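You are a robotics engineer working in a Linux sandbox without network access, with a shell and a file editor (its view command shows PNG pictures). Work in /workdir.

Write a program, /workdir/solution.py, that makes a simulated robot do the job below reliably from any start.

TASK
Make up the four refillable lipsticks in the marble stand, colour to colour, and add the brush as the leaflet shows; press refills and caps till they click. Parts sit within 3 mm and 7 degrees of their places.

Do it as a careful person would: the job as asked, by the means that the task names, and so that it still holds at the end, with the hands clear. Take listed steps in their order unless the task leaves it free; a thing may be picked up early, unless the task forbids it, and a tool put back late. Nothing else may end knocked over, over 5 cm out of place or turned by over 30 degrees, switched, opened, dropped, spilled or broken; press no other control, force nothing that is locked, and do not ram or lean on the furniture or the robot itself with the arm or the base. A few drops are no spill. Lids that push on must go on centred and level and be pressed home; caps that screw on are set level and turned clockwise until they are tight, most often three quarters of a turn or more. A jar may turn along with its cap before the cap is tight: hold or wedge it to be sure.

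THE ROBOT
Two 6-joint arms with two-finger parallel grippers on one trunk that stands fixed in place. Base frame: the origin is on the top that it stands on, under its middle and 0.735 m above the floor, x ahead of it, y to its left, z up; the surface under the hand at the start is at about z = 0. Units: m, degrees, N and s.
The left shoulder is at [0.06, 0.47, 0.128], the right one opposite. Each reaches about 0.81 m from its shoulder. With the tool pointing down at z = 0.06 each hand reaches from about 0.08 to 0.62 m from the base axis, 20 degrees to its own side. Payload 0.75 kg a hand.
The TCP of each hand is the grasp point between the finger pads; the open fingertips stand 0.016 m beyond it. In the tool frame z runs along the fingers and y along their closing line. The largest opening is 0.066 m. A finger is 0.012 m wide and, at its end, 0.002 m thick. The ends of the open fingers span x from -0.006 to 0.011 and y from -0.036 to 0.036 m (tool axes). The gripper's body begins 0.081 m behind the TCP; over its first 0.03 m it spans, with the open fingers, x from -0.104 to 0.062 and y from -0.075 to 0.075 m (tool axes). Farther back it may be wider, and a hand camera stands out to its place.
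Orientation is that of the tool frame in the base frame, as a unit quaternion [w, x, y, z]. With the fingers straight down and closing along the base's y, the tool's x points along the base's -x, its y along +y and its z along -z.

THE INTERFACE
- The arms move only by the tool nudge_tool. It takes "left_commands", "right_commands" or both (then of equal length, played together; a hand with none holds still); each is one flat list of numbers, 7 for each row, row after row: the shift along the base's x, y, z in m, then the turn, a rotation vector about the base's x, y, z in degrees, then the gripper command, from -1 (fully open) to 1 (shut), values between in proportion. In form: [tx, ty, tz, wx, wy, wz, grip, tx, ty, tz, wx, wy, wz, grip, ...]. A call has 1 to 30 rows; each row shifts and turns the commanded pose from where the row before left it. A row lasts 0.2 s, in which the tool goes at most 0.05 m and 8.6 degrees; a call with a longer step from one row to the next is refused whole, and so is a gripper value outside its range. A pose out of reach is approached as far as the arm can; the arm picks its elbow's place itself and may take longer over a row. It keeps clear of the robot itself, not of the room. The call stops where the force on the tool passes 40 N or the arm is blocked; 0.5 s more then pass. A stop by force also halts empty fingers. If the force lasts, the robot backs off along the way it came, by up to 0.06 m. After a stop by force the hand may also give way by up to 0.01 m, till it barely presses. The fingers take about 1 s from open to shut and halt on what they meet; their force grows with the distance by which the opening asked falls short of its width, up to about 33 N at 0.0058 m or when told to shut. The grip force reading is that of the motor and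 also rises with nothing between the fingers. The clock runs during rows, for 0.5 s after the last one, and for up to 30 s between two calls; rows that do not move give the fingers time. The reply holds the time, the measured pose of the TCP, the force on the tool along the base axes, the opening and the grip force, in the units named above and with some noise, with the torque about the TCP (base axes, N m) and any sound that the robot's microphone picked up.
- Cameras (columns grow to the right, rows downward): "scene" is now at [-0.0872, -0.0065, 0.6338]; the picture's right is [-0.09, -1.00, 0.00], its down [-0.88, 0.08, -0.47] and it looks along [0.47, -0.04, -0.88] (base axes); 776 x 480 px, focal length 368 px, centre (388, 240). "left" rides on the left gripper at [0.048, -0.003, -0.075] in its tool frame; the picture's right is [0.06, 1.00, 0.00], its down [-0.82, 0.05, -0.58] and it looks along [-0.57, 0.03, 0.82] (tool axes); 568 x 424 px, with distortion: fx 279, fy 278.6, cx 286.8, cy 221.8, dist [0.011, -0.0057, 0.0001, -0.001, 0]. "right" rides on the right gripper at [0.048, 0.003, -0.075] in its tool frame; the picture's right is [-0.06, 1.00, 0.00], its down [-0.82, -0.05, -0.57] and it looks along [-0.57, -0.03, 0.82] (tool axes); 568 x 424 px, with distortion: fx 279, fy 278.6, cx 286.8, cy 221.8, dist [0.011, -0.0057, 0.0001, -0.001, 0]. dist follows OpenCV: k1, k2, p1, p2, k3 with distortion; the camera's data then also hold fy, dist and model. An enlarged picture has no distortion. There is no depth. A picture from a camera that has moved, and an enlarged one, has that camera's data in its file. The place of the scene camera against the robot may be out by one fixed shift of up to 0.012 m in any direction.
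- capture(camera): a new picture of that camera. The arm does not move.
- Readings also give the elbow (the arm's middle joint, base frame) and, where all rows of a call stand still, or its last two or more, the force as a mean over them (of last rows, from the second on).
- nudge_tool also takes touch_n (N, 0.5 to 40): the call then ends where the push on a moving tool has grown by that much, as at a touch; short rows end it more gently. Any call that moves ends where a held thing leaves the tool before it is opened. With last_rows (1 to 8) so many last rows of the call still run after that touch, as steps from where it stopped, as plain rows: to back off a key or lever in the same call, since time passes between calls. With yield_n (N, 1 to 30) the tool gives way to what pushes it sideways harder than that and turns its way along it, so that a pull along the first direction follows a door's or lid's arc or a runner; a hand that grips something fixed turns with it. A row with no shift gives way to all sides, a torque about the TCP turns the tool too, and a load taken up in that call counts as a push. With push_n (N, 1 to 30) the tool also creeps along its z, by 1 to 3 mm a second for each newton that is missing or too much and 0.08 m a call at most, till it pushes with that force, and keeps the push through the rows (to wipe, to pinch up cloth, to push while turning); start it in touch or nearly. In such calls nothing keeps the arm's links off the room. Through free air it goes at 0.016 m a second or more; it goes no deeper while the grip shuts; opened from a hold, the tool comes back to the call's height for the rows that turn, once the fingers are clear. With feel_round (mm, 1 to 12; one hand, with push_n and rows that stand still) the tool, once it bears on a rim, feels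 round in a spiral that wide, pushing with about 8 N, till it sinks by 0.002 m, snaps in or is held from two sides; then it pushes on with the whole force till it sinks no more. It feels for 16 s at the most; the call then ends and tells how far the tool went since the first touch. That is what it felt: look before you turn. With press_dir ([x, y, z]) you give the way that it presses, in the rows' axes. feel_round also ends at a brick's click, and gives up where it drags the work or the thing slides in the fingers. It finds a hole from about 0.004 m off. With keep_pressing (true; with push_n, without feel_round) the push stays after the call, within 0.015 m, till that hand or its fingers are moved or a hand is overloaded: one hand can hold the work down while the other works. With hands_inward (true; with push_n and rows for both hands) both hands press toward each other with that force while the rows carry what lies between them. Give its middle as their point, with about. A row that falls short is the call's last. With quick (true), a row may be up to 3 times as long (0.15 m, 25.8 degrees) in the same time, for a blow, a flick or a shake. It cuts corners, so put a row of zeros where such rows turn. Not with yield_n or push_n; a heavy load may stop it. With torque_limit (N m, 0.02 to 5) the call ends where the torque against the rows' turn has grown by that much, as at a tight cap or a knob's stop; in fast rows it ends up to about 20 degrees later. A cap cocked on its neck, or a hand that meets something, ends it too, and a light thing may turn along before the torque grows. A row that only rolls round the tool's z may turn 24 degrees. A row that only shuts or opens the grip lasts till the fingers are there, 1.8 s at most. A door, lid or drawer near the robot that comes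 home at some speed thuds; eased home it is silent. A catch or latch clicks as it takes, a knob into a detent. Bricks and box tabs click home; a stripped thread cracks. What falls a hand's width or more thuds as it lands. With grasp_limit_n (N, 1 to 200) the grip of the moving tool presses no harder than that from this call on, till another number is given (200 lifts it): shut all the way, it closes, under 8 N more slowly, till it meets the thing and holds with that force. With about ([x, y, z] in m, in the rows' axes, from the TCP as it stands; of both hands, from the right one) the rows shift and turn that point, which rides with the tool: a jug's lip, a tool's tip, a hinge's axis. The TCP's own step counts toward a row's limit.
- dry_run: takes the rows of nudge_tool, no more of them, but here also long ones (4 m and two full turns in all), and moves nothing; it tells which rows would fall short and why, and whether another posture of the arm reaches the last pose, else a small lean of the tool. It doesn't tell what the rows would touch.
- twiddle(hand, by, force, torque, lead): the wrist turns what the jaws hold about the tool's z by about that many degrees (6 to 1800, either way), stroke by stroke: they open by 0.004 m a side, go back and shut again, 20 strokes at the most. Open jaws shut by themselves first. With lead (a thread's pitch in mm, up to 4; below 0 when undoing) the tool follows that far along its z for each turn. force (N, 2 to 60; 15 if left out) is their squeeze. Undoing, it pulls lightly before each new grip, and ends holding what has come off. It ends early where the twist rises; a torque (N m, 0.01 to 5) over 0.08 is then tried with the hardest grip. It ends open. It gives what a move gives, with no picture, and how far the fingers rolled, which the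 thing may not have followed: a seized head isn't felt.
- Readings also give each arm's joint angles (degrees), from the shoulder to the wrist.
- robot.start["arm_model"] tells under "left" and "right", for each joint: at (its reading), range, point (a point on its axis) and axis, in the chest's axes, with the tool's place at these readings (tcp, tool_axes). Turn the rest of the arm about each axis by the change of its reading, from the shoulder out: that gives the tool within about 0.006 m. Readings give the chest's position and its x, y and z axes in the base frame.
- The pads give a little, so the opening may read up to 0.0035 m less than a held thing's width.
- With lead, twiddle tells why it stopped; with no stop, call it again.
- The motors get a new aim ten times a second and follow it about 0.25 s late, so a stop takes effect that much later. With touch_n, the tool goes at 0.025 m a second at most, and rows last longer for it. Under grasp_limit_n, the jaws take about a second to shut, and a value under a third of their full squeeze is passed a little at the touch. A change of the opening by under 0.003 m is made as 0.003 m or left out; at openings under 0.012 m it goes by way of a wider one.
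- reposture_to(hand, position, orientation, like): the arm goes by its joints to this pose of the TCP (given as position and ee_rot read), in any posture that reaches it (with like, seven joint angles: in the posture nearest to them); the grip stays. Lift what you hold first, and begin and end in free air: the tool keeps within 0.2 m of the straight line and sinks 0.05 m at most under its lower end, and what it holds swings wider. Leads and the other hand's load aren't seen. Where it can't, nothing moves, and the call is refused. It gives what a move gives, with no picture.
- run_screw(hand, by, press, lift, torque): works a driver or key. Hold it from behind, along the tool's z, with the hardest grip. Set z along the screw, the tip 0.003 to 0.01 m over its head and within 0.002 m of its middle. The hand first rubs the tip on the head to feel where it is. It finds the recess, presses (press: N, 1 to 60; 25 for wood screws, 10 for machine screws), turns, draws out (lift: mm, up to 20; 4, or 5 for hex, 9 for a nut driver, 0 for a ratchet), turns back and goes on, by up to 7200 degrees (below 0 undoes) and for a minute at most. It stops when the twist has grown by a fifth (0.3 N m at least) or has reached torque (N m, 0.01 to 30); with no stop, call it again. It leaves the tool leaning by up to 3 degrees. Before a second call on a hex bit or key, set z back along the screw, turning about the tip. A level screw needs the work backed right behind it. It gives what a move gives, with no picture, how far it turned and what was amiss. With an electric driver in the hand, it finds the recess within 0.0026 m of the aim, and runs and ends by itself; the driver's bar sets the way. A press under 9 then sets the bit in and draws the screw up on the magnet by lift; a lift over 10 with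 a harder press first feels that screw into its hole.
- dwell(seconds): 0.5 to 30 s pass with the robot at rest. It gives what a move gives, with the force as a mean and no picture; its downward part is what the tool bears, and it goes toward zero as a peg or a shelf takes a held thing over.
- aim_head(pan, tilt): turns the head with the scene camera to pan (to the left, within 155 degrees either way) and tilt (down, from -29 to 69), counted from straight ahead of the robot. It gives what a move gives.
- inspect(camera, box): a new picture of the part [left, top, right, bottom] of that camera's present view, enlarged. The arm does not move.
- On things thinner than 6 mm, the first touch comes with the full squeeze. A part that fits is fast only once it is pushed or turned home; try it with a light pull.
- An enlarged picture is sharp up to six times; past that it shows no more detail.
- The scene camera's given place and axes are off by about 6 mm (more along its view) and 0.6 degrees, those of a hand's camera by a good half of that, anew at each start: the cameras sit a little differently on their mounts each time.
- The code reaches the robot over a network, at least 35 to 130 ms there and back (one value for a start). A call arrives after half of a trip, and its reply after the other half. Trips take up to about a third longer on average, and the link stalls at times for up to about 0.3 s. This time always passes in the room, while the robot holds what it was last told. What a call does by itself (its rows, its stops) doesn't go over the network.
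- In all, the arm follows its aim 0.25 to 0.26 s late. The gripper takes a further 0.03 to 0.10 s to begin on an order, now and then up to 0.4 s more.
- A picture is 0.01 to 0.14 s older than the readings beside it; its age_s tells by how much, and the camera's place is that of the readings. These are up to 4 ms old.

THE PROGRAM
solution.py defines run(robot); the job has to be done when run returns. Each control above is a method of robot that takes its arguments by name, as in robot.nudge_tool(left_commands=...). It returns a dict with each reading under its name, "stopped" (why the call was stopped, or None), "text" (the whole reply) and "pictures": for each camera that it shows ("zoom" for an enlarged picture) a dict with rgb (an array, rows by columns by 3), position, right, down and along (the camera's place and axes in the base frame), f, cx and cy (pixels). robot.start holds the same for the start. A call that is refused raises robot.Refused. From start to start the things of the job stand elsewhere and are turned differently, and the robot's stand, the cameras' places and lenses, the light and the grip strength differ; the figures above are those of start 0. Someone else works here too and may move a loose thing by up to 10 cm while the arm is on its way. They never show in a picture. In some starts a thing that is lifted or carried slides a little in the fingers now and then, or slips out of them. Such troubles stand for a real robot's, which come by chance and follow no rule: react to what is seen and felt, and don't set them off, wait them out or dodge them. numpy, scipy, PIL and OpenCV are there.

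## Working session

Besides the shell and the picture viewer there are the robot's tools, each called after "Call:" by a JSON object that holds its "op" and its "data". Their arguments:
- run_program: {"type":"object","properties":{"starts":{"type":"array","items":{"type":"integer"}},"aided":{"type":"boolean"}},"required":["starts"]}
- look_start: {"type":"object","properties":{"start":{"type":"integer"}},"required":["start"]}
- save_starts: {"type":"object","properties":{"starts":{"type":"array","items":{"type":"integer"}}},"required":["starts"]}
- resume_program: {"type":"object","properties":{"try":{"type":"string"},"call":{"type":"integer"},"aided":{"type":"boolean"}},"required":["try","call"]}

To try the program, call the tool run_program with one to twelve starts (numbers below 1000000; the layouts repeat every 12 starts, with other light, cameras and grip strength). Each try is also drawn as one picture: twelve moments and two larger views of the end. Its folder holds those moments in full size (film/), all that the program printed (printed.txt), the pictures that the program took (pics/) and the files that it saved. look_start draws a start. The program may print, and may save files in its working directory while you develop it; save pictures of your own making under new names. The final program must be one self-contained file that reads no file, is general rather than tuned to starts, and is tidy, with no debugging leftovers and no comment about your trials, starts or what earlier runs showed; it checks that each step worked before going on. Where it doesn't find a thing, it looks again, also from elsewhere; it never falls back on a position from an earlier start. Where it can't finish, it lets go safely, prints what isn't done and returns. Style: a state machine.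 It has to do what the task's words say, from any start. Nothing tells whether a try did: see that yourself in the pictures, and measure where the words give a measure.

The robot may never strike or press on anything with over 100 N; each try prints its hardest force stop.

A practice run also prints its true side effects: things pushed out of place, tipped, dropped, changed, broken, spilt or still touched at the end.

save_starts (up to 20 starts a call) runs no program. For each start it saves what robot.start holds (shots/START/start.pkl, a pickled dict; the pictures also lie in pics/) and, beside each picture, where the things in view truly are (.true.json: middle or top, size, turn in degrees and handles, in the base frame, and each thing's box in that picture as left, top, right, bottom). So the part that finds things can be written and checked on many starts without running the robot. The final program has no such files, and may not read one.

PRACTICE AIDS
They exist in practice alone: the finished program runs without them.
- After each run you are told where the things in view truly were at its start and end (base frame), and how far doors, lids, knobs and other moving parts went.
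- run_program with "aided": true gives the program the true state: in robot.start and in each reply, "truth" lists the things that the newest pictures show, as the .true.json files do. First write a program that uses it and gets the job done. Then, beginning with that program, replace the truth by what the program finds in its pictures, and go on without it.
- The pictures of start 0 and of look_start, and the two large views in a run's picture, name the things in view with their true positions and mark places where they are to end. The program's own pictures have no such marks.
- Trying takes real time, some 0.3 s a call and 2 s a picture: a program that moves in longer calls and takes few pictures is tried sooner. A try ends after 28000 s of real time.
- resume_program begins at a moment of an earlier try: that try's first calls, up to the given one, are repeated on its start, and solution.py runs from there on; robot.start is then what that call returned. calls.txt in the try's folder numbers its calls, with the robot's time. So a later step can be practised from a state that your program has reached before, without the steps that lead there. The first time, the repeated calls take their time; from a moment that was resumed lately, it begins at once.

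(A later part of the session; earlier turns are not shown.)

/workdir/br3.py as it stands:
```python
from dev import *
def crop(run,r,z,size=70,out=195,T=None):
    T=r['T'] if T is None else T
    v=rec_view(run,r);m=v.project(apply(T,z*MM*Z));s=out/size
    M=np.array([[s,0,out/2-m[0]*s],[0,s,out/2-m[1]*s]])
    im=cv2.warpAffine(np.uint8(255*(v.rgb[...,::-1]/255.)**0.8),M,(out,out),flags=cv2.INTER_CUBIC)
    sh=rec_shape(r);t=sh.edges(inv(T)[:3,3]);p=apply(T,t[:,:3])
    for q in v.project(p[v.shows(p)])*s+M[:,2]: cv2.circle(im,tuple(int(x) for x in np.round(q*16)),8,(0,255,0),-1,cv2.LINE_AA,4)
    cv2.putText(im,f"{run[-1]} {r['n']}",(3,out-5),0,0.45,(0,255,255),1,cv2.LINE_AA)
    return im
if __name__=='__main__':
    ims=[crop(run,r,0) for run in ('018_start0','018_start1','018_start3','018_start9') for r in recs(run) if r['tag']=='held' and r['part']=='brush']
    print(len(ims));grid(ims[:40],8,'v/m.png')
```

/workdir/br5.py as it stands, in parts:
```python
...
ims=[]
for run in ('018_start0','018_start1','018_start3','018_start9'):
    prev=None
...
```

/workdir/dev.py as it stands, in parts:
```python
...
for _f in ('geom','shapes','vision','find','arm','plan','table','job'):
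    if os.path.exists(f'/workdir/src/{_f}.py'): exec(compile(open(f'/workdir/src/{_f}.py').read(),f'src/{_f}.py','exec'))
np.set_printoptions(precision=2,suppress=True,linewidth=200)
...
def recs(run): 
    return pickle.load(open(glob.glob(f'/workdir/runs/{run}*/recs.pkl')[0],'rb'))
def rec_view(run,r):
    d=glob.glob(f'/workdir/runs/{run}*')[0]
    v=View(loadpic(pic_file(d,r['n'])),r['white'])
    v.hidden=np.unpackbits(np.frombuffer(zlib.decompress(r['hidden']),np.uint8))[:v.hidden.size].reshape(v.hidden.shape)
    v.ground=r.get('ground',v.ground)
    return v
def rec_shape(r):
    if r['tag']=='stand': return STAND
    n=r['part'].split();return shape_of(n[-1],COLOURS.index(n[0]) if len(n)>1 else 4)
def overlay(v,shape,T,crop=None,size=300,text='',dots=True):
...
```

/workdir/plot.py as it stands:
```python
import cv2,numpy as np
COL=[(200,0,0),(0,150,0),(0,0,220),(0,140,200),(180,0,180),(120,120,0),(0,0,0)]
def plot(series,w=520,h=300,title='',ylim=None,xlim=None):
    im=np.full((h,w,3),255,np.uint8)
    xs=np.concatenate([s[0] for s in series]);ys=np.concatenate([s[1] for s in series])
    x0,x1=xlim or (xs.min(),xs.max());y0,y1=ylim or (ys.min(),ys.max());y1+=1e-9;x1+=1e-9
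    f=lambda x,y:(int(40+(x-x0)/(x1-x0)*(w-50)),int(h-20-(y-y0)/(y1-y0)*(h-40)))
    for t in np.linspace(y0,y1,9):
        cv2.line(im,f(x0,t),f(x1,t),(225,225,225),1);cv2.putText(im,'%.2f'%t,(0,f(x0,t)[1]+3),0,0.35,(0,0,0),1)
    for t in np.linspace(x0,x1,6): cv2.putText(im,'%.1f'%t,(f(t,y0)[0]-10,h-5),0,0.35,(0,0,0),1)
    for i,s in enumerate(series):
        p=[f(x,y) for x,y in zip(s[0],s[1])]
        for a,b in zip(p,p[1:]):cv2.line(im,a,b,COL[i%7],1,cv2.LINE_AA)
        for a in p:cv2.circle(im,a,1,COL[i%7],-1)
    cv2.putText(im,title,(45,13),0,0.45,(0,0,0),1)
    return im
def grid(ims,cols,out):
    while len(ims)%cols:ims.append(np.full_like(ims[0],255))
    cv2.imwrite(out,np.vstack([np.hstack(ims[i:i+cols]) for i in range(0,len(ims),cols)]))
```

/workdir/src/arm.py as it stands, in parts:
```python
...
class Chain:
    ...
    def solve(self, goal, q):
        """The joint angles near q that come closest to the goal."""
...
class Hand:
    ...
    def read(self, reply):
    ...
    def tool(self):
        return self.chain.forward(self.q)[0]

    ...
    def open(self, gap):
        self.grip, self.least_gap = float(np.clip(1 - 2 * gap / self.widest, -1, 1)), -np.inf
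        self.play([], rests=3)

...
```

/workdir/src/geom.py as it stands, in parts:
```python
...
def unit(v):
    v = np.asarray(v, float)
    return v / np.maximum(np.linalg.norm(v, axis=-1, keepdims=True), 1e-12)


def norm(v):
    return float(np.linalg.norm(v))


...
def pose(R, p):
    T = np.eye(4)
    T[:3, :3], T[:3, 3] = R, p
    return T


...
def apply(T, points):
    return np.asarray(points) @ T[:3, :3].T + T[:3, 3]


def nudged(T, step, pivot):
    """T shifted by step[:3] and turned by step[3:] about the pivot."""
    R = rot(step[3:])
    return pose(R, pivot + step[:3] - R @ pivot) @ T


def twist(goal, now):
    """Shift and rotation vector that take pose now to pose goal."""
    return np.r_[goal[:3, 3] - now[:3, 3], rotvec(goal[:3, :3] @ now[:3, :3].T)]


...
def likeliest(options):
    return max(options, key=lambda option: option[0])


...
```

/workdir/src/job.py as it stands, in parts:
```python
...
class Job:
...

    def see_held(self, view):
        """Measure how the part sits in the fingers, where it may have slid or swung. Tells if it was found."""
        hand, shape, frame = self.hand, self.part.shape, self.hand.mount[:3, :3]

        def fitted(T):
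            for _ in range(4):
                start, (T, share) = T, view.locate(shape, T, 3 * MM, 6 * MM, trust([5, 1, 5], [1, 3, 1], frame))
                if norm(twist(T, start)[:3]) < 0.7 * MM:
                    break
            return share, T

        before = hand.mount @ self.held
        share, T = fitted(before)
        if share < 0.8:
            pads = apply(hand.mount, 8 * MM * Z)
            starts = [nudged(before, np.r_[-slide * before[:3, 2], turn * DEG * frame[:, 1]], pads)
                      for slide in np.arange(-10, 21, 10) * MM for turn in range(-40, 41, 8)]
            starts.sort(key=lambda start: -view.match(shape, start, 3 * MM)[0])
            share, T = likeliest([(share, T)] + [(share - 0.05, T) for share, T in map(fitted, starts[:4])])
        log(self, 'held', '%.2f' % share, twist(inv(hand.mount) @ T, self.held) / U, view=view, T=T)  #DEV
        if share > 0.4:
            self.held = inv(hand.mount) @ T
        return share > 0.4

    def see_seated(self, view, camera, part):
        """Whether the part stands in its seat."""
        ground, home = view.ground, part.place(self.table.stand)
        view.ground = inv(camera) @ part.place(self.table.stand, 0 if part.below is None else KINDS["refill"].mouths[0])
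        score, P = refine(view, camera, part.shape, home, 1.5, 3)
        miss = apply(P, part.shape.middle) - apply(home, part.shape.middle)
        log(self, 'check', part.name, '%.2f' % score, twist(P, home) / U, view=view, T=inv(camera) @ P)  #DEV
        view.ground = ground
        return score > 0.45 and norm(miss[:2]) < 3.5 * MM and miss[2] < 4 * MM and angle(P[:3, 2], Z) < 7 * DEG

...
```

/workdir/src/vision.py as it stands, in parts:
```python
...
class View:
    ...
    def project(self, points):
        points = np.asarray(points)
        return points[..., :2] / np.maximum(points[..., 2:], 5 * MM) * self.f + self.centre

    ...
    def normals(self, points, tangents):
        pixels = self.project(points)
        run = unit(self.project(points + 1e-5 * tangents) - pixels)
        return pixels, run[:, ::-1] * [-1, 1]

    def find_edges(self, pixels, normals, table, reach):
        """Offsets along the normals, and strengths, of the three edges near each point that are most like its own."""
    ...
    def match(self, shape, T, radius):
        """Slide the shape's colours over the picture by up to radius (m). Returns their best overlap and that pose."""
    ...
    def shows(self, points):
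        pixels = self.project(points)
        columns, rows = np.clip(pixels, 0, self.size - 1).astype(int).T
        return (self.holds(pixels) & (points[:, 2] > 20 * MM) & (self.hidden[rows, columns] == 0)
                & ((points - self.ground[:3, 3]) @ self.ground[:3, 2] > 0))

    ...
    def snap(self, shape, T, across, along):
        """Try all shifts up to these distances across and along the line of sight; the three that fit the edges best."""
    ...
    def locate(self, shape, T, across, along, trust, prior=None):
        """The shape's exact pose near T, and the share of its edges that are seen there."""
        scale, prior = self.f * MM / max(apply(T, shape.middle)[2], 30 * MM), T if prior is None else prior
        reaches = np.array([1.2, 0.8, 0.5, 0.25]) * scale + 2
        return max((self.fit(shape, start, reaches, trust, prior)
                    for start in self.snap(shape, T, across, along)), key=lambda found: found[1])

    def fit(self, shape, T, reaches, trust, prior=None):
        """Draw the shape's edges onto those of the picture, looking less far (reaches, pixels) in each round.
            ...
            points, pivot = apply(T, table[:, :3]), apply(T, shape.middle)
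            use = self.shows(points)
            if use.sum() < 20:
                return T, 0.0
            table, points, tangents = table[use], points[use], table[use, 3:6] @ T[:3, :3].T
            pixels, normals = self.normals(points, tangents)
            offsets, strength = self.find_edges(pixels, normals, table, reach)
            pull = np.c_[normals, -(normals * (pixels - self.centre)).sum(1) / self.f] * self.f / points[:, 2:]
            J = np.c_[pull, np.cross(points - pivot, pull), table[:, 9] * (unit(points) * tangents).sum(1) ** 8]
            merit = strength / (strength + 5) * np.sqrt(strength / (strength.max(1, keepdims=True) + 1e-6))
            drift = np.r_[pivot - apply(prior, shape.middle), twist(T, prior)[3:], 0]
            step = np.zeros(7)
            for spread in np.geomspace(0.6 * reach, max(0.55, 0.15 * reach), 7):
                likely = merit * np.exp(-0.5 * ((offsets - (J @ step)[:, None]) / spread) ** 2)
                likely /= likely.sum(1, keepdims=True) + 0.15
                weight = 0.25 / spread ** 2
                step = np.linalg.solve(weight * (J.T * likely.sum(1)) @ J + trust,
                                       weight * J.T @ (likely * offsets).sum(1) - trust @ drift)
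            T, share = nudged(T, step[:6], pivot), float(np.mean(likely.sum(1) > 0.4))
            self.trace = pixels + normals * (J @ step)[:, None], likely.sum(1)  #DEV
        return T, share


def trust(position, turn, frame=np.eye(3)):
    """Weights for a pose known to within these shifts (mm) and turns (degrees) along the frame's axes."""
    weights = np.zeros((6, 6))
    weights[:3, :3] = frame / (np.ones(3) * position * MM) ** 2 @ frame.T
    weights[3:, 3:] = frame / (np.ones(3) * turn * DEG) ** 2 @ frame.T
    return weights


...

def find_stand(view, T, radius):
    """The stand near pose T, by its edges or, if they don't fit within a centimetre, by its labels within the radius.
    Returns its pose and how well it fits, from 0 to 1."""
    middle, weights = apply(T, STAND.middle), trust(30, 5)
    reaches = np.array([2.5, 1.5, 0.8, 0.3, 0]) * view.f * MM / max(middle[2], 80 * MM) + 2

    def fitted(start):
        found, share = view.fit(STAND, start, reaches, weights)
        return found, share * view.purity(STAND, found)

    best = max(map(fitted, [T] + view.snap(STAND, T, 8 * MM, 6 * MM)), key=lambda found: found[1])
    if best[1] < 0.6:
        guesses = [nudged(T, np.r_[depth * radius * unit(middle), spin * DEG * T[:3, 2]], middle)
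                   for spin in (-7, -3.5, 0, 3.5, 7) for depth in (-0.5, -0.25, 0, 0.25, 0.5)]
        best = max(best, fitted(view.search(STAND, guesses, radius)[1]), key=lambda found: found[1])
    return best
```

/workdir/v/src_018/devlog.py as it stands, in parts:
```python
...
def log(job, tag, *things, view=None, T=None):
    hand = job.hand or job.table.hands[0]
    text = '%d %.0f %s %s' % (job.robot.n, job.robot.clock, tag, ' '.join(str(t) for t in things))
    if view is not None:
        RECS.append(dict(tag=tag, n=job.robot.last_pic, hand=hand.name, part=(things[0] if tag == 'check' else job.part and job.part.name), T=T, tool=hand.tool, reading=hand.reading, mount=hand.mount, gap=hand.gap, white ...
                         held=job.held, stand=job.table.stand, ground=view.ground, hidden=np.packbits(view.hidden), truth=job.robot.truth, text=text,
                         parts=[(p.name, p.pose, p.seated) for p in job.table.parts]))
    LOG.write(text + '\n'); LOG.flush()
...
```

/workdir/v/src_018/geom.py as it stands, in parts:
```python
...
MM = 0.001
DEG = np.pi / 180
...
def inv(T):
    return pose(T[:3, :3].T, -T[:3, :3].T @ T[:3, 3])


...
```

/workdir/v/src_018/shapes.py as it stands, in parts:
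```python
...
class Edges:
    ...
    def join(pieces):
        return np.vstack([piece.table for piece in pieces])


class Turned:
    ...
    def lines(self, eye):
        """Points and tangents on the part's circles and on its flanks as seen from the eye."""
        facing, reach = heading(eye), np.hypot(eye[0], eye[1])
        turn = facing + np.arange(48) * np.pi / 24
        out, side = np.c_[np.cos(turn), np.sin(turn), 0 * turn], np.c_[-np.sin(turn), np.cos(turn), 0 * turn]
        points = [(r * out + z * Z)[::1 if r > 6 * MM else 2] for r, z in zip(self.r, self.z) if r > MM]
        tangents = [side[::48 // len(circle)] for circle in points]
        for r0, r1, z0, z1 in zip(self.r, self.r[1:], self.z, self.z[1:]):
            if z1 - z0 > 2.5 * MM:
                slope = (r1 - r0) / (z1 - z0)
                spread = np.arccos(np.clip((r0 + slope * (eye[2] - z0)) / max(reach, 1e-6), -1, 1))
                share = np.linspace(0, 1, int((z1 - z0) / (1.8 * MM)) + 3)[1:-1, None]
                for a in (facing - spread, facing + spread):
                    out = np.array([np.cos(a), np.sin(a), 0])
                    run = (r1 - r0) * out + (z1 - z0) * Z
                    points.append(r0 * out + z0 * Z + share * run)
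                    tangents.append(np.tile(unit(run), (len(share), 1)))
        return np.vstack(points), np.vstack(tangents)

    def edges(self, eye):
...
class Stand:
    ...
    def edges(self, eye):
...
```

View /workdir/v/m.png

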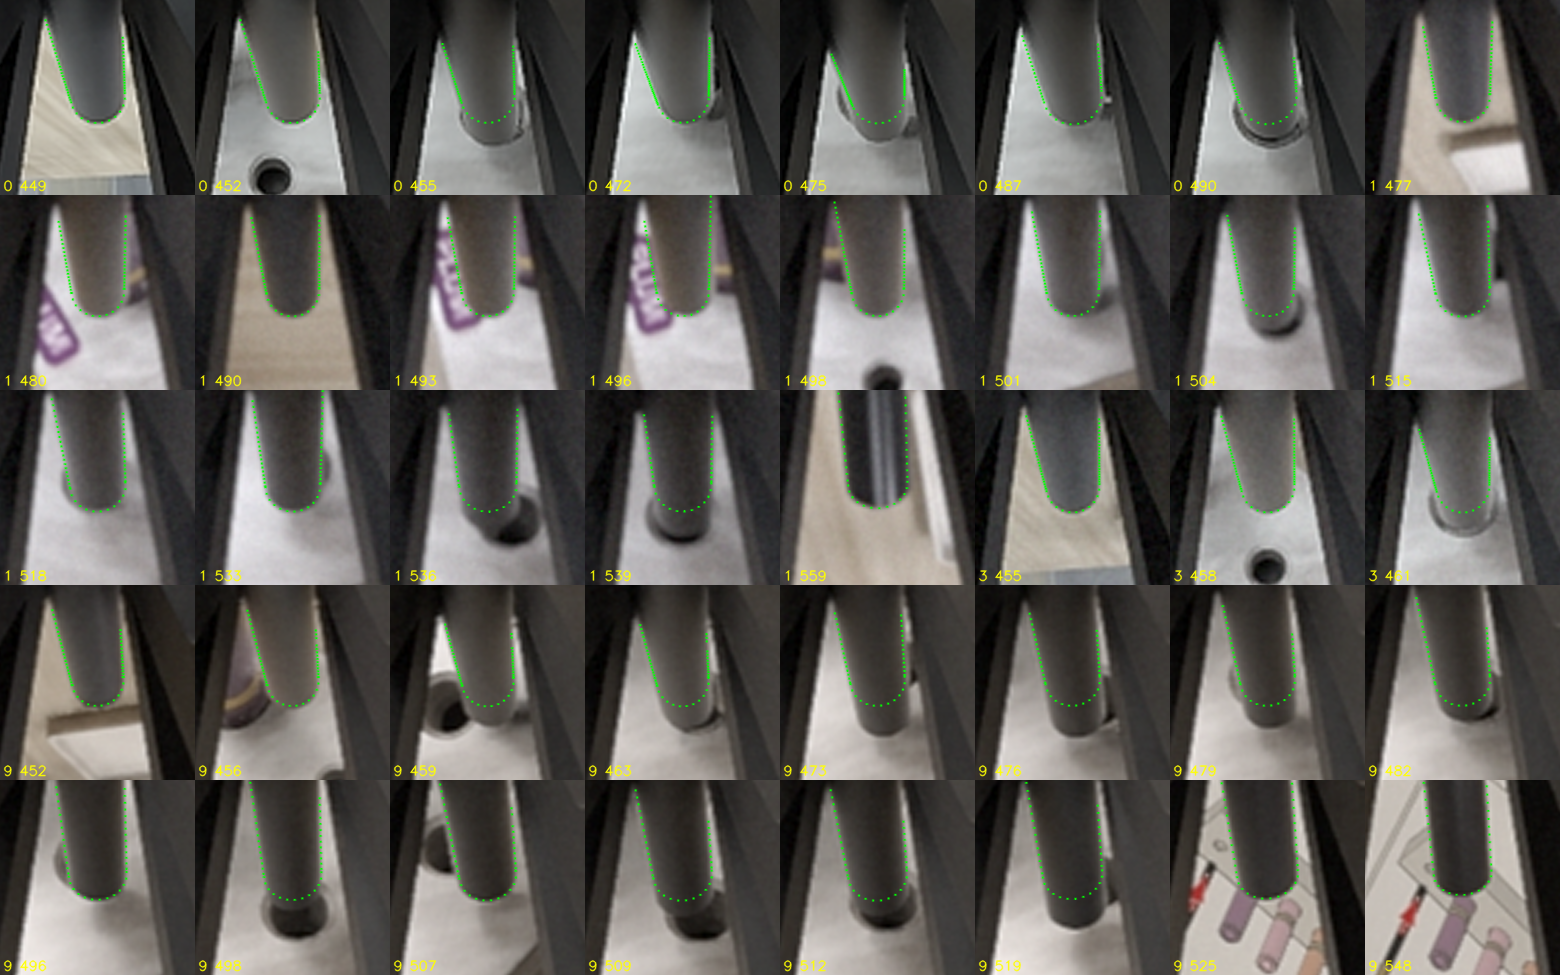

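```bash
cd /workdir && export OMP_NUM_THREADS=1 && cat > br4.py <<'E'
from dev import *
def resid(v,sh,T,reach=6):
    t=sh.edges(inv(T)[:3,3]);p=apply(T,t[:,:3]);u=v.shows(p);t,p=t[u],p[u]
    px,n=v.normals(p,t[:,3:6]@T[:3,:3].T);o,s=v.find_edges(px,n,t,reach)
    out=unit(px-v.project(apply(T,t[:,:3]*[0,0,1])));sg=np.sign((out*n).sum(1))
    g={}
    for k in range(len(t)):
        fl=abs(t[k,5])>0.5
        key=('flank',int(t[k,2]/MM//22)*22,int(np.sign(px[k,0]-v.project(apply(T,t[k,:3]*[0,0,1]))[0]))) if fl else ('circ',float(round(np.hypot(*t[k,:2])/MM,1)),float(round(t[k,2]/MM,1)))
        if s[k,0]>0: g.setdefault(key,[]).append((o[k,0]*sg[k],s[k,0]))
    for k in sorted(g): a=np.array(g[k]);print('  ',k,len(a),'med %.2f sd %.2f str %.1f'%(np.median(a[:,0]),a[:,0].std(),np.median(a[:,1])), np.round(a[:,0],1) if k[0]=='circ' else '')
if __name__=='__main__':
  ims=[]
  for run,n0,n in (('018_start9',473,473),('018_start0',449,455)):
    R={r['n']:r for r in recs(run) if r['tag']=='held' and r['part']=='brush'}
    r=R[n];v=rec_view(run,r);sh=rec_shape(r);T=R[n0]['T'];frame=r['mount'][:3,:3]
    print(run,n);resid(v,sh,T,12 if n==473 else 4)
    for s in [T]+v.snap(sh,T,3*MM,6*MM):
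        scale=v.f*MM/apply(T,sh.middle)[2]
        F,share=v.fit(sh,s,np.array([1.2,.8,.5,.25])*scale+2,trust([5,1,5],[1,3,1],frame),T)
        print(twist(s,T)/U,twist(F,T)/U,share)
    ims.append(overlay(v,sh,T,None,780))
  grid(ims,2,'v/m.png')
E
python3 br4.py
```

```text
018_start9 473
   ('circ', 5.0, 1.2) 13 med 3.22 sd 4.47 str 38.1 [11.6 11.3  6.8  4.2  2.4 -0.5 -0.6 -0.   0.1  1.   3.2  7.9 10.6]
   ('circ', 5.0, 87.7) 12 med -0.02 sd 1.94 str 28.2 [-0.  -0.   0.   0.1 -0.5 -0.3 -0.1 -6.  -0.3  0.4  2.2  2.2]
   ('flank', 0, -1) 12 med -0.11 sd 0.13 str 50.8 
   ('flank', 0, 1) 12 med -0.59 sd 0.41 str 20.1 
   ('flank', 22, -1) 4 med -0.45 sd 0.02 str 39.9 
   ('flank', 22, 1) 2 med -0.01 sd 0.08 str 38.7 
   ('flank', 44, -1) 3 med 0.02 sd 0.01 str 57.8 
   ('flank', 44, 1) 4 med 0.50 sd 0.08 str 58.2 
   ('flank', 66, -1) 12 med 0.05 sd 0.16 str 57.8 
   ('flank', 66, 1) 12 med 0.20 sd 0.10 str 56.3 
   ('flank', 88, -1) 9 med 0.00 sd 0.19 str 31.3 
   ('flank', 88, 1) 8 med -0.14 sd 0.17 str 25.8 
[0. 0. 0. 0. 0. 0.] [ 0.4   2.49 -1.15 -1.76  0.27 -0.02] 0.8932038834951457
[-0.11 -0.61  2.32  0.    0.    0.  ] [ 0.39  2.46 -1.14 -1.75  0.27 -0.02] 0.8932038834951457
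[-0.6 -3.   0.   0.   0.   0. ] [ 0.02  0.17 -0.16 -0.09  0.01  0.  ] 0.9038461538461539
[ 2.62 -1.19 -4.64  0.    0.    0.  ] [-0.4   0.39  0.76 -3.37 -1.19  0.87] 0.46601941747572817
018_start0 455
   ('circ', 2.3, 110.0) 10 med 1.12 sd 1.71 str 8.0 [ 3.   1.  -0.9 -1.5 -1.7 -1.1  1.7  1.7  3.1  1.2]
   ('circ', 3.8, 110.0) 6 med -0.22 sd 0.28 str 23.7 [-0.3 -0.4 -0.2  0.4 -0.3  0.1]
   ('circ', 3.9, 110.0) 2 med 0.00 sd 0.04 str 25.6 [ 0. -0.]
   ('circ', 5.0, 1.2) 11 med 0.50 sd 1.45 str 28.4 [ 0.6  0.9  1.8  2.7 -2.4 -2.4  0.6  0.2  0.2  0.4  0.5]
   ('circ', 5.0, 87.7) 13 med 0.01 sd 0.62 str 28.0 [ 0.2 -0.2  0.1 -0.  -0.6  1.   0.5 -0.2 -0.6 -0.5  0.   1.7  0. ]
   ('flank', 0, -1) 12 med 0.49 sd 0.73 str 35.6 
   ('flank', 0, 1) 12 med -2.01 sd 0.57 str 17.8 
   ('flank', 22, -1) 12 med -0.72 sd 0.15 str 35.3 
   ('flank', 22, 1) 7 med -0.63 sd 0.19 str 42.2 
   ('flank', 44, -1) 2 med -0.99 sd 0.08 str 22.3 
   ('flank', 66, -1) 3 med -1.50 sd 0.29 str 18.6 
   ('flank', 66, 1) 5 med 0.04 sd 0.25 str 44.9 
   ('flank', 88, -1) 12 med 0.66 sd 0.95 str 27.3 
   ('flank', 88, 1) 12 med -0.07 sd 0.19 str 17.7 
[0. 0. 0. 0. 0. 0.] [-0.08  0.24 -0.08 -0.13 -0.02  0.01] 0.7868852459016393
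[-0.05 -0.3   2.38  0.    0.    0.  ] [-0.1   0.28  0.82  0.32 -0.12  0.02] 0.7580645161290323
[ 2.56  3.91 -7.14  0.    0.    0.  ] [ 0.59  4.04 -0.33 -2.73 -0.5   0.34] 0.5210084033613446
[2.84 0.89 7.14 0.   0.   0.  ] [-0.98  0.76  8.92 -1.51 -1.88  0.74] 0.56
```

View /workdir/v/m.png

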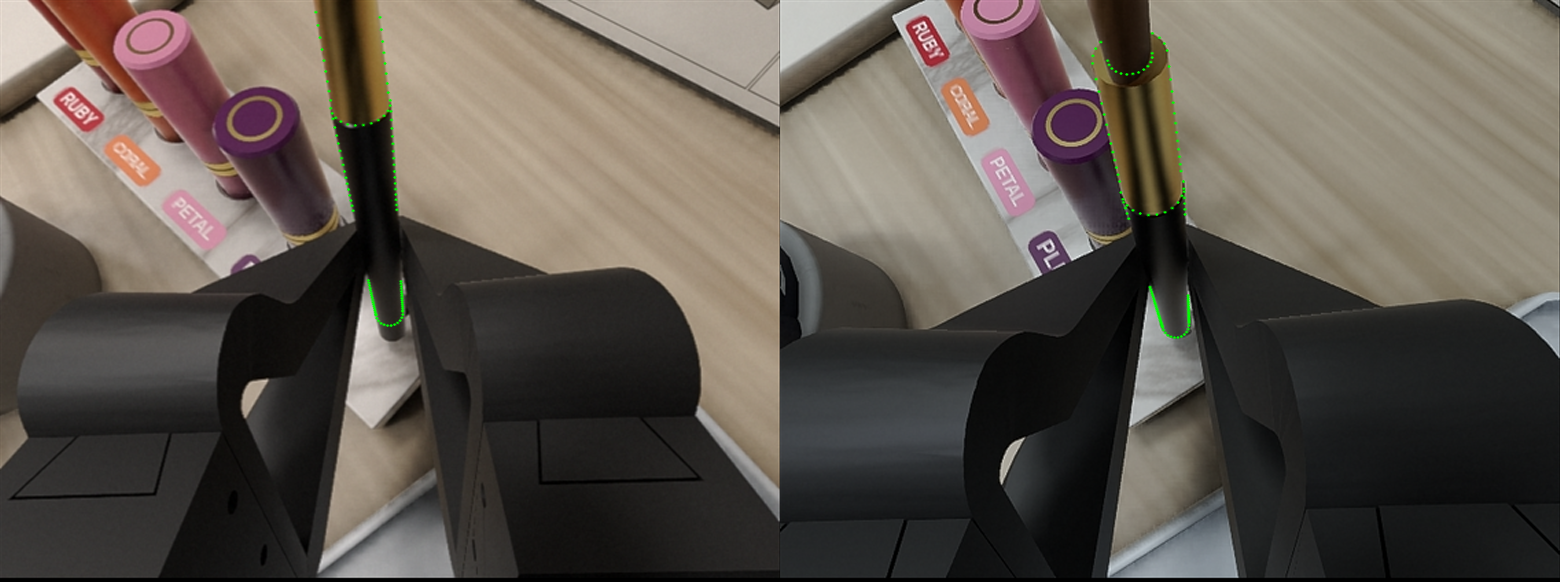

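```bash
cd /workdir && cat > ed.py <<'E'
def sub(f,a,b,n=1):
    f='/workdir/src/'+f+'.py';s=open(f).read(); assert s.count(a)>=1,(f,a); open(f,'w').write(s.replace(a,b) if n==0 else s.replace(a,b,n))
def between(f,a,b,new):
    f='/workdir/src/'+f+'.py';s=open(f).read();i=s.index(a);j=s.index(b,i);open(f,'w').write(s[:i]+new+s[j:])
E
python3 - <<'E'
from ed import *
sub('vision',"""            J = np.c_[pull, np.cross(points - pivot, pull), table[:, 9] * (unit(points) * tangents).sum(1) ** 8]
""","""            end_on = (unit(points) * tangents).sum(1) ** 2
            J, length = np.c_[pull, np.cross(points - pivot, pull), table[:, 9] * end_on ** 4], np.sqrt(1.01 - end_on)
""")
sub('vision',"""                weight = 0.25 / spread ** 2
                step = np.linalg.solve(weight * (J.T * likely.sum(1)) @ J + trust,
                                       weight * J.T @ (likely * offsets).sum(1) - trust @ drift)
            T, share = nudged(T, step[:6], pivot), float(np.mean(likely.sum(1) > 0.4))
""","""                weighted = J.T * length * 0.25 / spread ** 2
                step = np.linalg.solve(weighted * likely.sum(1) @ J + trust,
                                       weighted @ (likely * offsets).sum(1) - trust @ drift)
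            T, share = nudged(T, step[:6], pivot), float(np.average(likely.sum(1) > 0.4, weights=length))
""")
sub('shapes',"[::1 if r > 6 * MM else 2]","[::1 if r > 4.9 * MM else 2]")
E
export OMP_NUM_THREADS=1; cat > hs.py <<'E'
from br3 import *
import collections
# held fits: free multi-start, tight check
S=collections.defaultdict(list);ims=[]
for run in ('018_start0','018_start1','018_start3','018_start9'):
    prev=None;L=open(glob.glob(f'runs/{run}*')[0]+'/log.txt').read().split('\n')
    pushes=[int(l.split()[0]) for l in L if l and l.split()[2] in('push','shut')]
    for r in recs(run):
        if r['tag']!='held': continue
        v=rec_view(run,r);sh=rec_shape(r);frame=r['mount'][:3,:3];pads=apply(r['mount'],8*MM*Z)
        def fitted(T):
            for _ in range(4):
                start,(T,share)=T,v.locate(sh,T,3*MM,6*MM,trust([5,1,5],[1,3,1],frame))
                if norm(twist(T,start)[:3])<0.7*MM: break
            return share,T
        sw=lambda T,turn,slide=0:nudged(T,np.r_[-slide*MM*T[:3,2],turn*DEG*frame[:,1]],pads)
        kind=r['part'].split()[-1]
        steady=prev is not None and not any(prev[0]<n<r['n'] for n in pushes)
        share,T=likeliest(fitted(sw(r['T'],t)) for t in ((0,-3,3) if kind=='brush' else (0,)))
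        d=(apply(inv(r['mount']),T[:3,3])-r['held'][:3,3]*0)
        foot=lambda T:apply(inv(r['mount']),T[:3,3])/MM
        if steady:
            tight=lambda T:v.fit(sh,T,(3,2.5),trust(0.15,0.1))[1]
            row=[tight(prev[1]),share,tight(sw(prev[1],0,1)),tight(sw(prev[1],0,2)),tight(sw(prev[1],2)),tight(sw(prev[1],-2)),tight(sw(prev[1],4)),tight(sw(prev[1],-4)),norm(foot(T)-foot(prev[1])),norm(foot(T)-foot(r['T']))]
            S[kind].append(row)
            if row[0]<0.72 or row[8]>1.5: print(run[-1],r['n'],r['part'],np.array(row))
            if row[0]<0.7: prev=(r['n'],T)
        else: prev=(r['n'],T)
        if kind=='brush': ims.append(crop(run,r,0,T=prev[1]))
print('tight free slide1 slide2 sw2 sw-2 sw4 sw-4 dfoot dlogged')
for k,a in S.items(): print(k,len(a));print(np.percentile(a,[0,10,50,90,100],axis=0))
grid(ims[:40],8,'v/m.png')
E
time python3 hs.py
```

```text
0 224 petal refill [0.82 0.88 0.83 0.7  0.78 0.48 0.4  0.28 3.68 0.22]
0 452 brush [0.86 0.8  0.8  0.77 0.52 0.45 0.46 0.34 4.71 0.38]
0 455 brush [0.77 0.85 0.61 0.58 0.5  0.45 0.43 0.4  4.62 0.38]
0 475 brush [0.73 0.83 0.64 0.47 0.48 0.35 0.57 0.33 3.52 1.08]
0 490 brush [0.69 0.9  0.54 0.48 0.57 0.57 0.53 0.43 2.41 0.32]
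1 56 petal case [0.91 0.93 0.87 0.55 0.78 0.69 0.75 0.71 2.62 0.05]
1 59 petal case [0.88 0.95 0.85 0.51 0.78 0.64 0.65 0.66 2.48 0.07]
1 152 ruby refill [0.86 0.83 0.91 0.91 0.5  0.39 0.25 0.58 5.   0.42]
1 156 ruby refill [0.84 0.77 0.87 0.85 0.52 0.3  0.29 0.32 5.51 0.6 ]
1 480 brush [0.65 0.77 0.63 0.56 0.48 0.41 0.36 0.38 3.61 5.02]
1 496 brush [0.71 0.83 0.79 0.65 0.73 0.54 0.5  0.46 1.46 0.33]
1 498 brush [0.68 0.81 0.77 0.62 0.67 0.45 0.47 0.4  0.99 5.31]
1 501 brush [0.74 0.76 0.72 0.57 0.53 0.53 0.5  0.55 2.91 3.87]
1 504 brush [0.68 0.8  0.69 0.5  0.56 0.68 0.53 0.49 2.37 4.95]
1 518 brush [0.84 0.9  0.73 0.72 0.59 0.63 0.59 0.48 4.94 0.19]
1 536 brush [0.78 0.88 0.68 0.66 0.64 0.56 0.7  0.5  3.04 0.08]
1 539 brush [0.74 0.88 0.64 0.61 0.78 0.67 0.54 0.66 1.75 2.41]
3 34 plum case [0.87 0.87 0.67 0.31 0.8  0.63 0.45 0.54 3.53 2.87]
3 63 petal case [0.75 0.75 0.72 0.41 0.71 0.57 0.63 0.5  2.05 0.13]
3 67 petal case [0.74 0.81 0.65 0.41 0.68 0.54 0.59 0.47 7.04 0.07]
3 75 petal case [0.71 0.73 0.65 0.4  0.66 0.57 0.61 0.5  2.45 0.14]
3 78 petal case [0.76 0.74 0.66 0.46 0.7  0.58 0.56 0.54 2.54 0.12]
3 165 ruby refill [0.94 0.97 0.93 0.51 0.81 0.56 0.49 0.76 2.4  0.14]
3 168 ruby refill [0.81 0.83 0.75 0.48 0.63 0.6  0.56 0.8  2.94 0.09]
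3 238 petal refill [0.92 0.85 0.88 0.63 0.84 0.46 0.37 0.34 2.58 1.25]
3 458 brush [0.87 0.79 0.86 0.72 0.58 0.42 0.52 0.3  4.53 1.64]
3 461 brush [0.68 0.83 0.66 0.46 0.59 0.57 0.6  0.35 4.07 0.2 ]
9 29 plum case [0.89 0.75 0.81 0.32 0.73 0.69 0.56 0.53 2.83 0.12]
9 33 plum case [0.82 0.79 0.76 0.32 0.7  0.57 0.59 0.46 3.16 0.11]
9 62 petal case [0.74 0.78 0.64 0.44 0.69 0.55 0.59 0.52 2.31 0.21]
9 65 petal case [0.74 0.76 0.63 0.44 0.7  0.52 0.6  0.49 2.36 0.15]
9 91 coral case [0.74 0.85 0.76 0.48 0.72 0.63 0.62 0.61 2.47 0.01]
9 94 coral case [0.72 0.8  0.64 0.42 0.8  0.52 0.69 0.55 2.24 0.18]
9 124 ruby case [0.68 0.78 0.62 0.54 0.74 0.59 0.58 0.66 0.51 0.1 ]
9 165 ruby refill [0.79 0.93 0.72 0.68 0.6  0.44 0.39 0.22 2.56 0.18]
9 168 ruby refill [0.69 0.88 0.65 0.68 0.54 0.41 0.36 0.39 3.07 0.12]
9 201 coral refill [0.85 0.91 0.83 0.69 0.63 0.4  0.19 0.17 1.73 0.23]
9 456 brush [0.77 0.83 0.75 0.6  0.57 0.46 0.45 0.42 3.64 0.14]
9 459 brush [0.77 0.75 0.7  0.54 0.54 0.45 0.43 0.39 2.64 1.55]
9 463 brush [0.76 0.93 0.54 0.5  0.54 0.5  0.41 0.3  1.71 5.97]
9 476 brush [0.86 0.84 0.76 0.72 0.57 0.5  0.53 0.36 6.57 0.09]
9 498 brush [0.8  0.89 0.73 0.66 0.87 0.61 0.65 0.49 1.62 0.23]
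9 509 brush [0.81 0.86 0.69 0.65 0.75 0.54 0.6  0.38 2.   0.86]
9 512 brush [0.75 0.9  0.67 0.6  0.75 0.55 0.61 0.48 1.79 0.92]
9 581 brush [0.92 0.95 0.78 0.71 0.62 0.57 0.48 0.53 2.   0.17]
9 585 brush [0.43 0.88 0.4  0.35 0.42 0.27 0.45 0.34 7.15 4.22]
9 589 brush [0.51 0.89 0.46 0.45 0.62 0.38 0.6  0.33 0.7  0.23]
9 649 brush [0.57 0.73 0.55 0.46 0.49 0.53 0.43 0.27 2.61 4.04]
tight free slide1 slide2 sw2 sw-2 sw4 sw-4 dfoot dlogged
case 38
[[0.68 0.73 0.62 0.28 0.61 0.52 0.45 0.46 0.22 0.  ]
 [0.74 0.76 0.64 0.36 0.69 0.56 0.56 0.5  0.3  0.02]
 [0.85 0.85 0.74 0.48 0.76 0.64 0.62 0.61 0.51 0.08]
 [0.93 0.92 0.89 0.56 0.83 0.73 0.71 0.71 2.69 0.16]
 [0.97 0.95 0.91 0.58 0.89 0.79 0.75 0.75 7.04 2.87]]
refill 34
[[0.69 0.77 0.65 0.48 0.5  0.3  0.19 0.16 0.15 0.01]
 [0.81 0.84 0.77 0.56 0.54 0.33 0.24 0.22 0.29 0.06]
 [0.89 0.91 0.88 0.69 0.7  0.44 0.41 0.31 0.63 0.21]
 [0.95 0.96 0.93 0.77 0.83 0.57 0.55 0.69 3.03 0.44]
 [0.97 0.98 0.94 0.91 0.85 0.66 0.56 0.8  5.51 1.25]]
cap 33
[[0.86 0.88 0.82 0.19 0.61 0.68 0.44 0.39 0.03 0.01]
 [0.87 0.89 0.85 0.21 0.63 0.7  0.48 0.45 0.11 0.02]
 [0.91 0.92 0.9  0.4  0.72 0.78 0.57 0.53 0.3  0.04]
 [0.95 0.95 0.92 0.86 0.8  0.83 0.64 0.61 0.53 0.08]
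 [0.97 0.97 0.97 0.92 0.87 0.86 0.7  0.68 0.77 0.12]]
brush 35
[[0.43 0.73 0.4  0.35 0.4  0.27 0.36 0.27 0.05 0.06]
 [0.66 0.78 0.54 0.47 0.47 0.41 0.43 0.31 0.39 0.11]
 [0.77 0.85 0.72 0.61 0.58 0.53 0.52 0.39 2.   0.86]
 [0.9  0.94 0.81 0.72 0.75 0.65 0.61 0.54 4.67 5.19]
 [0.99 1.   0.86 0.78 0.87 0.78 0.72 0.72 7.15 5.97]]
real	0m53.880s
user	0m54.212s
sys	0m1.222s
```

View /workdir/v/m.png

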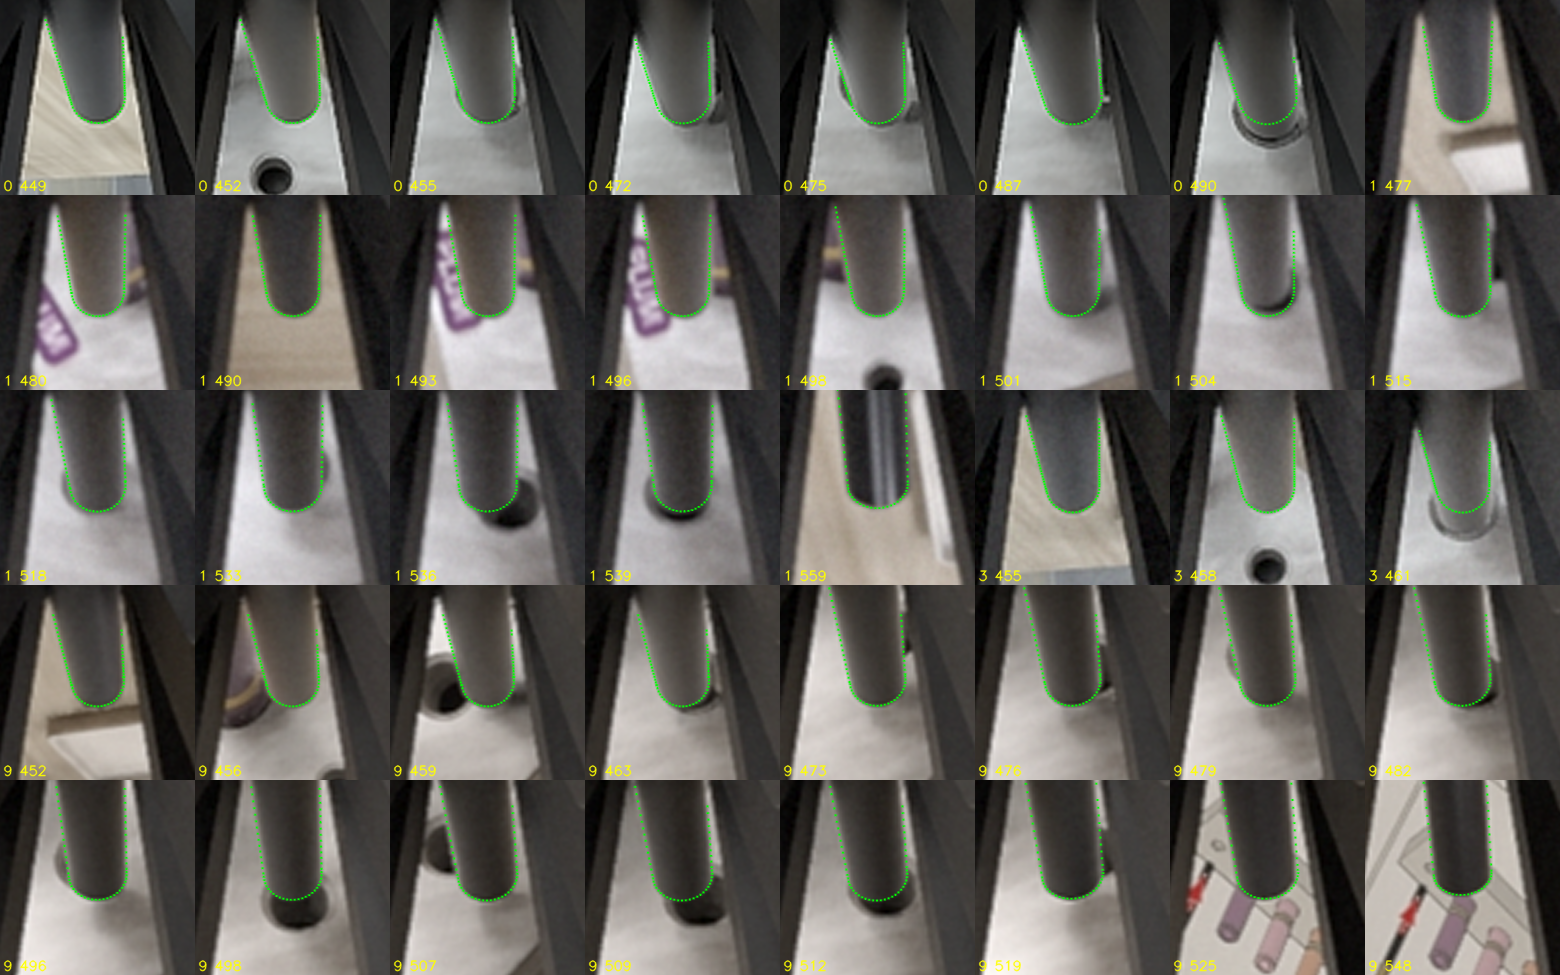

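```bash
cd /workdir && python3 - <<'E'
from ed import *
between('job',"    def see_held(self, view):","    def see_seated(",'''    def see_held(self, view):
        """Measure how the part sits in the fingers, where it may have slid or swung. Tells if it was found."""
        hand = self.hand
        share, T = find_held(view, self.part.shape, hand.mount, hand.mount @ self.held)
        log(self, 'held', '%.2f' % share, twist(inv(hand.mount) @ T, self.held) / U, view=view, T=T)  #DEV
        if share > 0.4:
            self.held = inv(hand.mount) @ T
        return share > 0.4

    def held_as_before(self, view):
        """Whether the picture shows the part where it was in the fingers."""
        share = view.fit(self.part.shape, self.hand.mount @ self.held, (3, 2.5), trust(0.15, 0.1))[1]
        log(self, 'same', '%.2f' % share, view=view, T=self.hand.mount @ self.held)  #DEV
        return share > 0.6

''')
sub('vision',"def find_stand(",'''def find_held(view, shape, tool, before):
    """A part between the fingers, which may have slid or swung from its pose before: how well it fits, and its pose."""
    closing, pads, weights = tool[:3, 1], apply(tool, 8 * MM * Z), trust([5, 1, 5], [1, 3, 1], tool[:3, :3])
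    reaches = np.array([1.2, 0.8, 0.5, 0.25]) * view.f * MM / norm(pads) + 2

    def fitted(T):
        for _ in range(4):
            start, (T, share) = T, view.locate(shape, T, 3 * MM, 6 * MM, weights)
            if norm(twist(T, start)[:3]) < 0.7 * MM:
                break
        swung = [nudged(T, np.r_[0, 0, 0, turn * MM / shape.length * closing], apply(T, 0.75 * shape.length * Z))
                 for turn in (-8, -4, 4, 8)]
        return likeliest([(share, T)] + [view.fit(shape, start, reaches, weights)[::-1] for start in swung])

    best = fitted(before)
    if best[0] < 0.8:
        starts = [nudged(before, np.r_[-slide * before[:3, 2], turn * DEG * closing], pads)
                  for slide in np.arange(-10, 21, 10) * MM for turn in range(-40, 41, 8)]
        starts.sort(key=lambda start: -view.match(shape, start, 3 * MM)[0])
        best = likeliest([best] + [(share - 0.05, T) for share, T in map(fitted, starts[:4])])
    return best


def find_stand(''')
E
export OMP_NUM_THREADS=1; cat > hs2.py <<'E'
from br3 import *
rng=np.random.default_rng(0);ims=[]
for run,ref,ns in (('018_start0',449,(449,452)),('018_start1',477,(477,480)),('018_start1',490,(490,493,496,498)),('018_start3',455,(455,458)),('018_start9',452,(452,456)),('018_start9',577,(577,581)),('018_start9',643,(643,646))):
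    R={r['n']:r for r in recs(run) if r['tag']=='held' and r['part']=='brush'}
    r=R[ref];sh=rec_shape(r);T0=find_held(rec_view(run,r),sh,r['mount'],r['T'])[1]
    for n in ns:
        r=R[n];v=rec_view(run,r);pads=apply(r['mount'],8*MM*Z);out=[]
        for turn,slide in ((0,0),(4,0),(-4,3),(9,-8),(-9,4),(20,-8)):
            s=nudged(T0,np.r_[-slide*MM*T0[:3,2],turn*DEG*r['mount'][:3,1]],pads)
            share,T=find_held(v,sh,r['mount'],s);d=(T[:3,3]-T0[:3,3])/MM;ray=unit(T0[:3,3])
            out.append('%.2f %4.1f/%4.1f'%(share,norm(d-ray*(d@ray)),d@ray))
        print(run[-1],n,' | '.join(out))
E
time python3 hs2.py
```

```text
0 449 0.91  0.0/ 0.0 | 0.91  0.0/-0.0 | 0.86  0.0/-0.0 | 0.91  0.0/-0.0 | 0.91  0.0/-0.0 | 0.86  0.0/ 0.0
0 452 0.87  0.2/ 0.2 | 0.88  0.2/ 0.1 | 0.86  0.2/ 0.2 | 0.82  0.2/ 0.1 | 0.87  0.2/ 0.2 | 0.83  0.2/ 0.1
1 477 0.93  0.0/-0.0 | 0.93  0.0/-0.0 | 0.93  0.0/ 0.0 | 0.93  0.0/-0.0 | 0.93  0.0/ 0.0 | 0.88  0.0/-0.0
1 480 0.76  0.2/ 3.6 | 0.76  0.1/ 3.5 | 0.77  0.2/ 3.6 | 0.75  0.1/ 3.5 | 0.75  0.2/ 3.6 | 0.72  0.2/ 3.6
1 490 0.86  0.0/ 0.0 | 0.86  0.0/ 0.0 | 0.86  0.0/ 0.0 | 0.86  0.0/-0.0 | 0.86  0.0/ 0.1 | 0.81  0.0/ 0.0
1 493 0.82  0.3/ 1.7 | 0.79  0.2/-0.9 | 0.82  0.4/ 1.7 | 0.80  0.2/-0.9 | 0.82  0.4/ 1.7 | 0.76  0.4/ 1.7
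1 496 0.83  0.9/ 1.9 | 0.83  0.9/ 1.9 | 0.83  2.2/ 2.0 | 0.83  0.9/ 1.9 | 0.78  0.9/ 1.9 | 0.78  0.9/ 1.9
1 498 0.81  0.4/ 1.4 | 0.81  0.4/ 1.4 | 0.81  0.4/ 1.4 | 0.81  0.4/ 1.4 | 0.76  0.4/ 1.4 | 0.76  0.4/ 1.4
3 455 0.94  0.0/ 0.0 | 0.94  0.0/-0.0 | 0.94  0.0/-0.0 | 0.80  0.1/ 3.0 | 0.89  0.0/-0.0 | 0.89  0.0/-0.0
3 458 0.87  0.1/ 0.1 | 0.87  0.1/ 0.1 | 0.87  0.1/ 0.1 | 0.87  0.1/ 0.1 | 0.82  0.1/ 0.1 | 0.82  0.1/ 0.1
9 452 0.86  0.0/-0.0 | 0.86  0.0/-0.0 | 0.87  0.1/-2.7 | 0.86  0.0/-0.0 | 0.87  0.1/-2.7 | 0.87  0.1/-2.8
9 456 0.83  3.0/-0.5 | 0.83  3.0/-0.5 | 0.78  3.0/-0.5 | 0.83  3.0/-0.5 | 0.78  3.0/-0.5 | 0.79  3.0/-0.6
9 577 0.99  0.0/-0.0 | 0.99  0.0/-0.0 | 0.99  0.0/-0.0 | 0.99  0.0/-0.0 | 0.94  0.0/-0.0 | 0.94  0.0/-0.0
9 581 0.95  0.1/ 2.0 | 0.95  0.1/ 1.9 | 0.95  0.1/ 2.0 | 0.83  4.8/ 2.1 | 0.95  0.1/ 2.0 | 0.82  9.5/ 4.5
9 643 0.82  0.0/-0.0 | 0.82  0.0/ 0.0 | 0.82  0.0/-0.0 | 0.77  0.0/ 0.0 | 0.82  0.0/-0.0 | 0.77  0.0/-0.0
9 646 0.78  0.2/ 0.4 | 0.79  0.2/ 0.4 | 0.79  0.2/ 0.4 | 0.62 12.0/ 8.6 | 0.74  0.2/ 0.5 | 0.73  0.2/ 0.3
real	1m11.379s
user	1m12.346s
sys	0m1.876s
```

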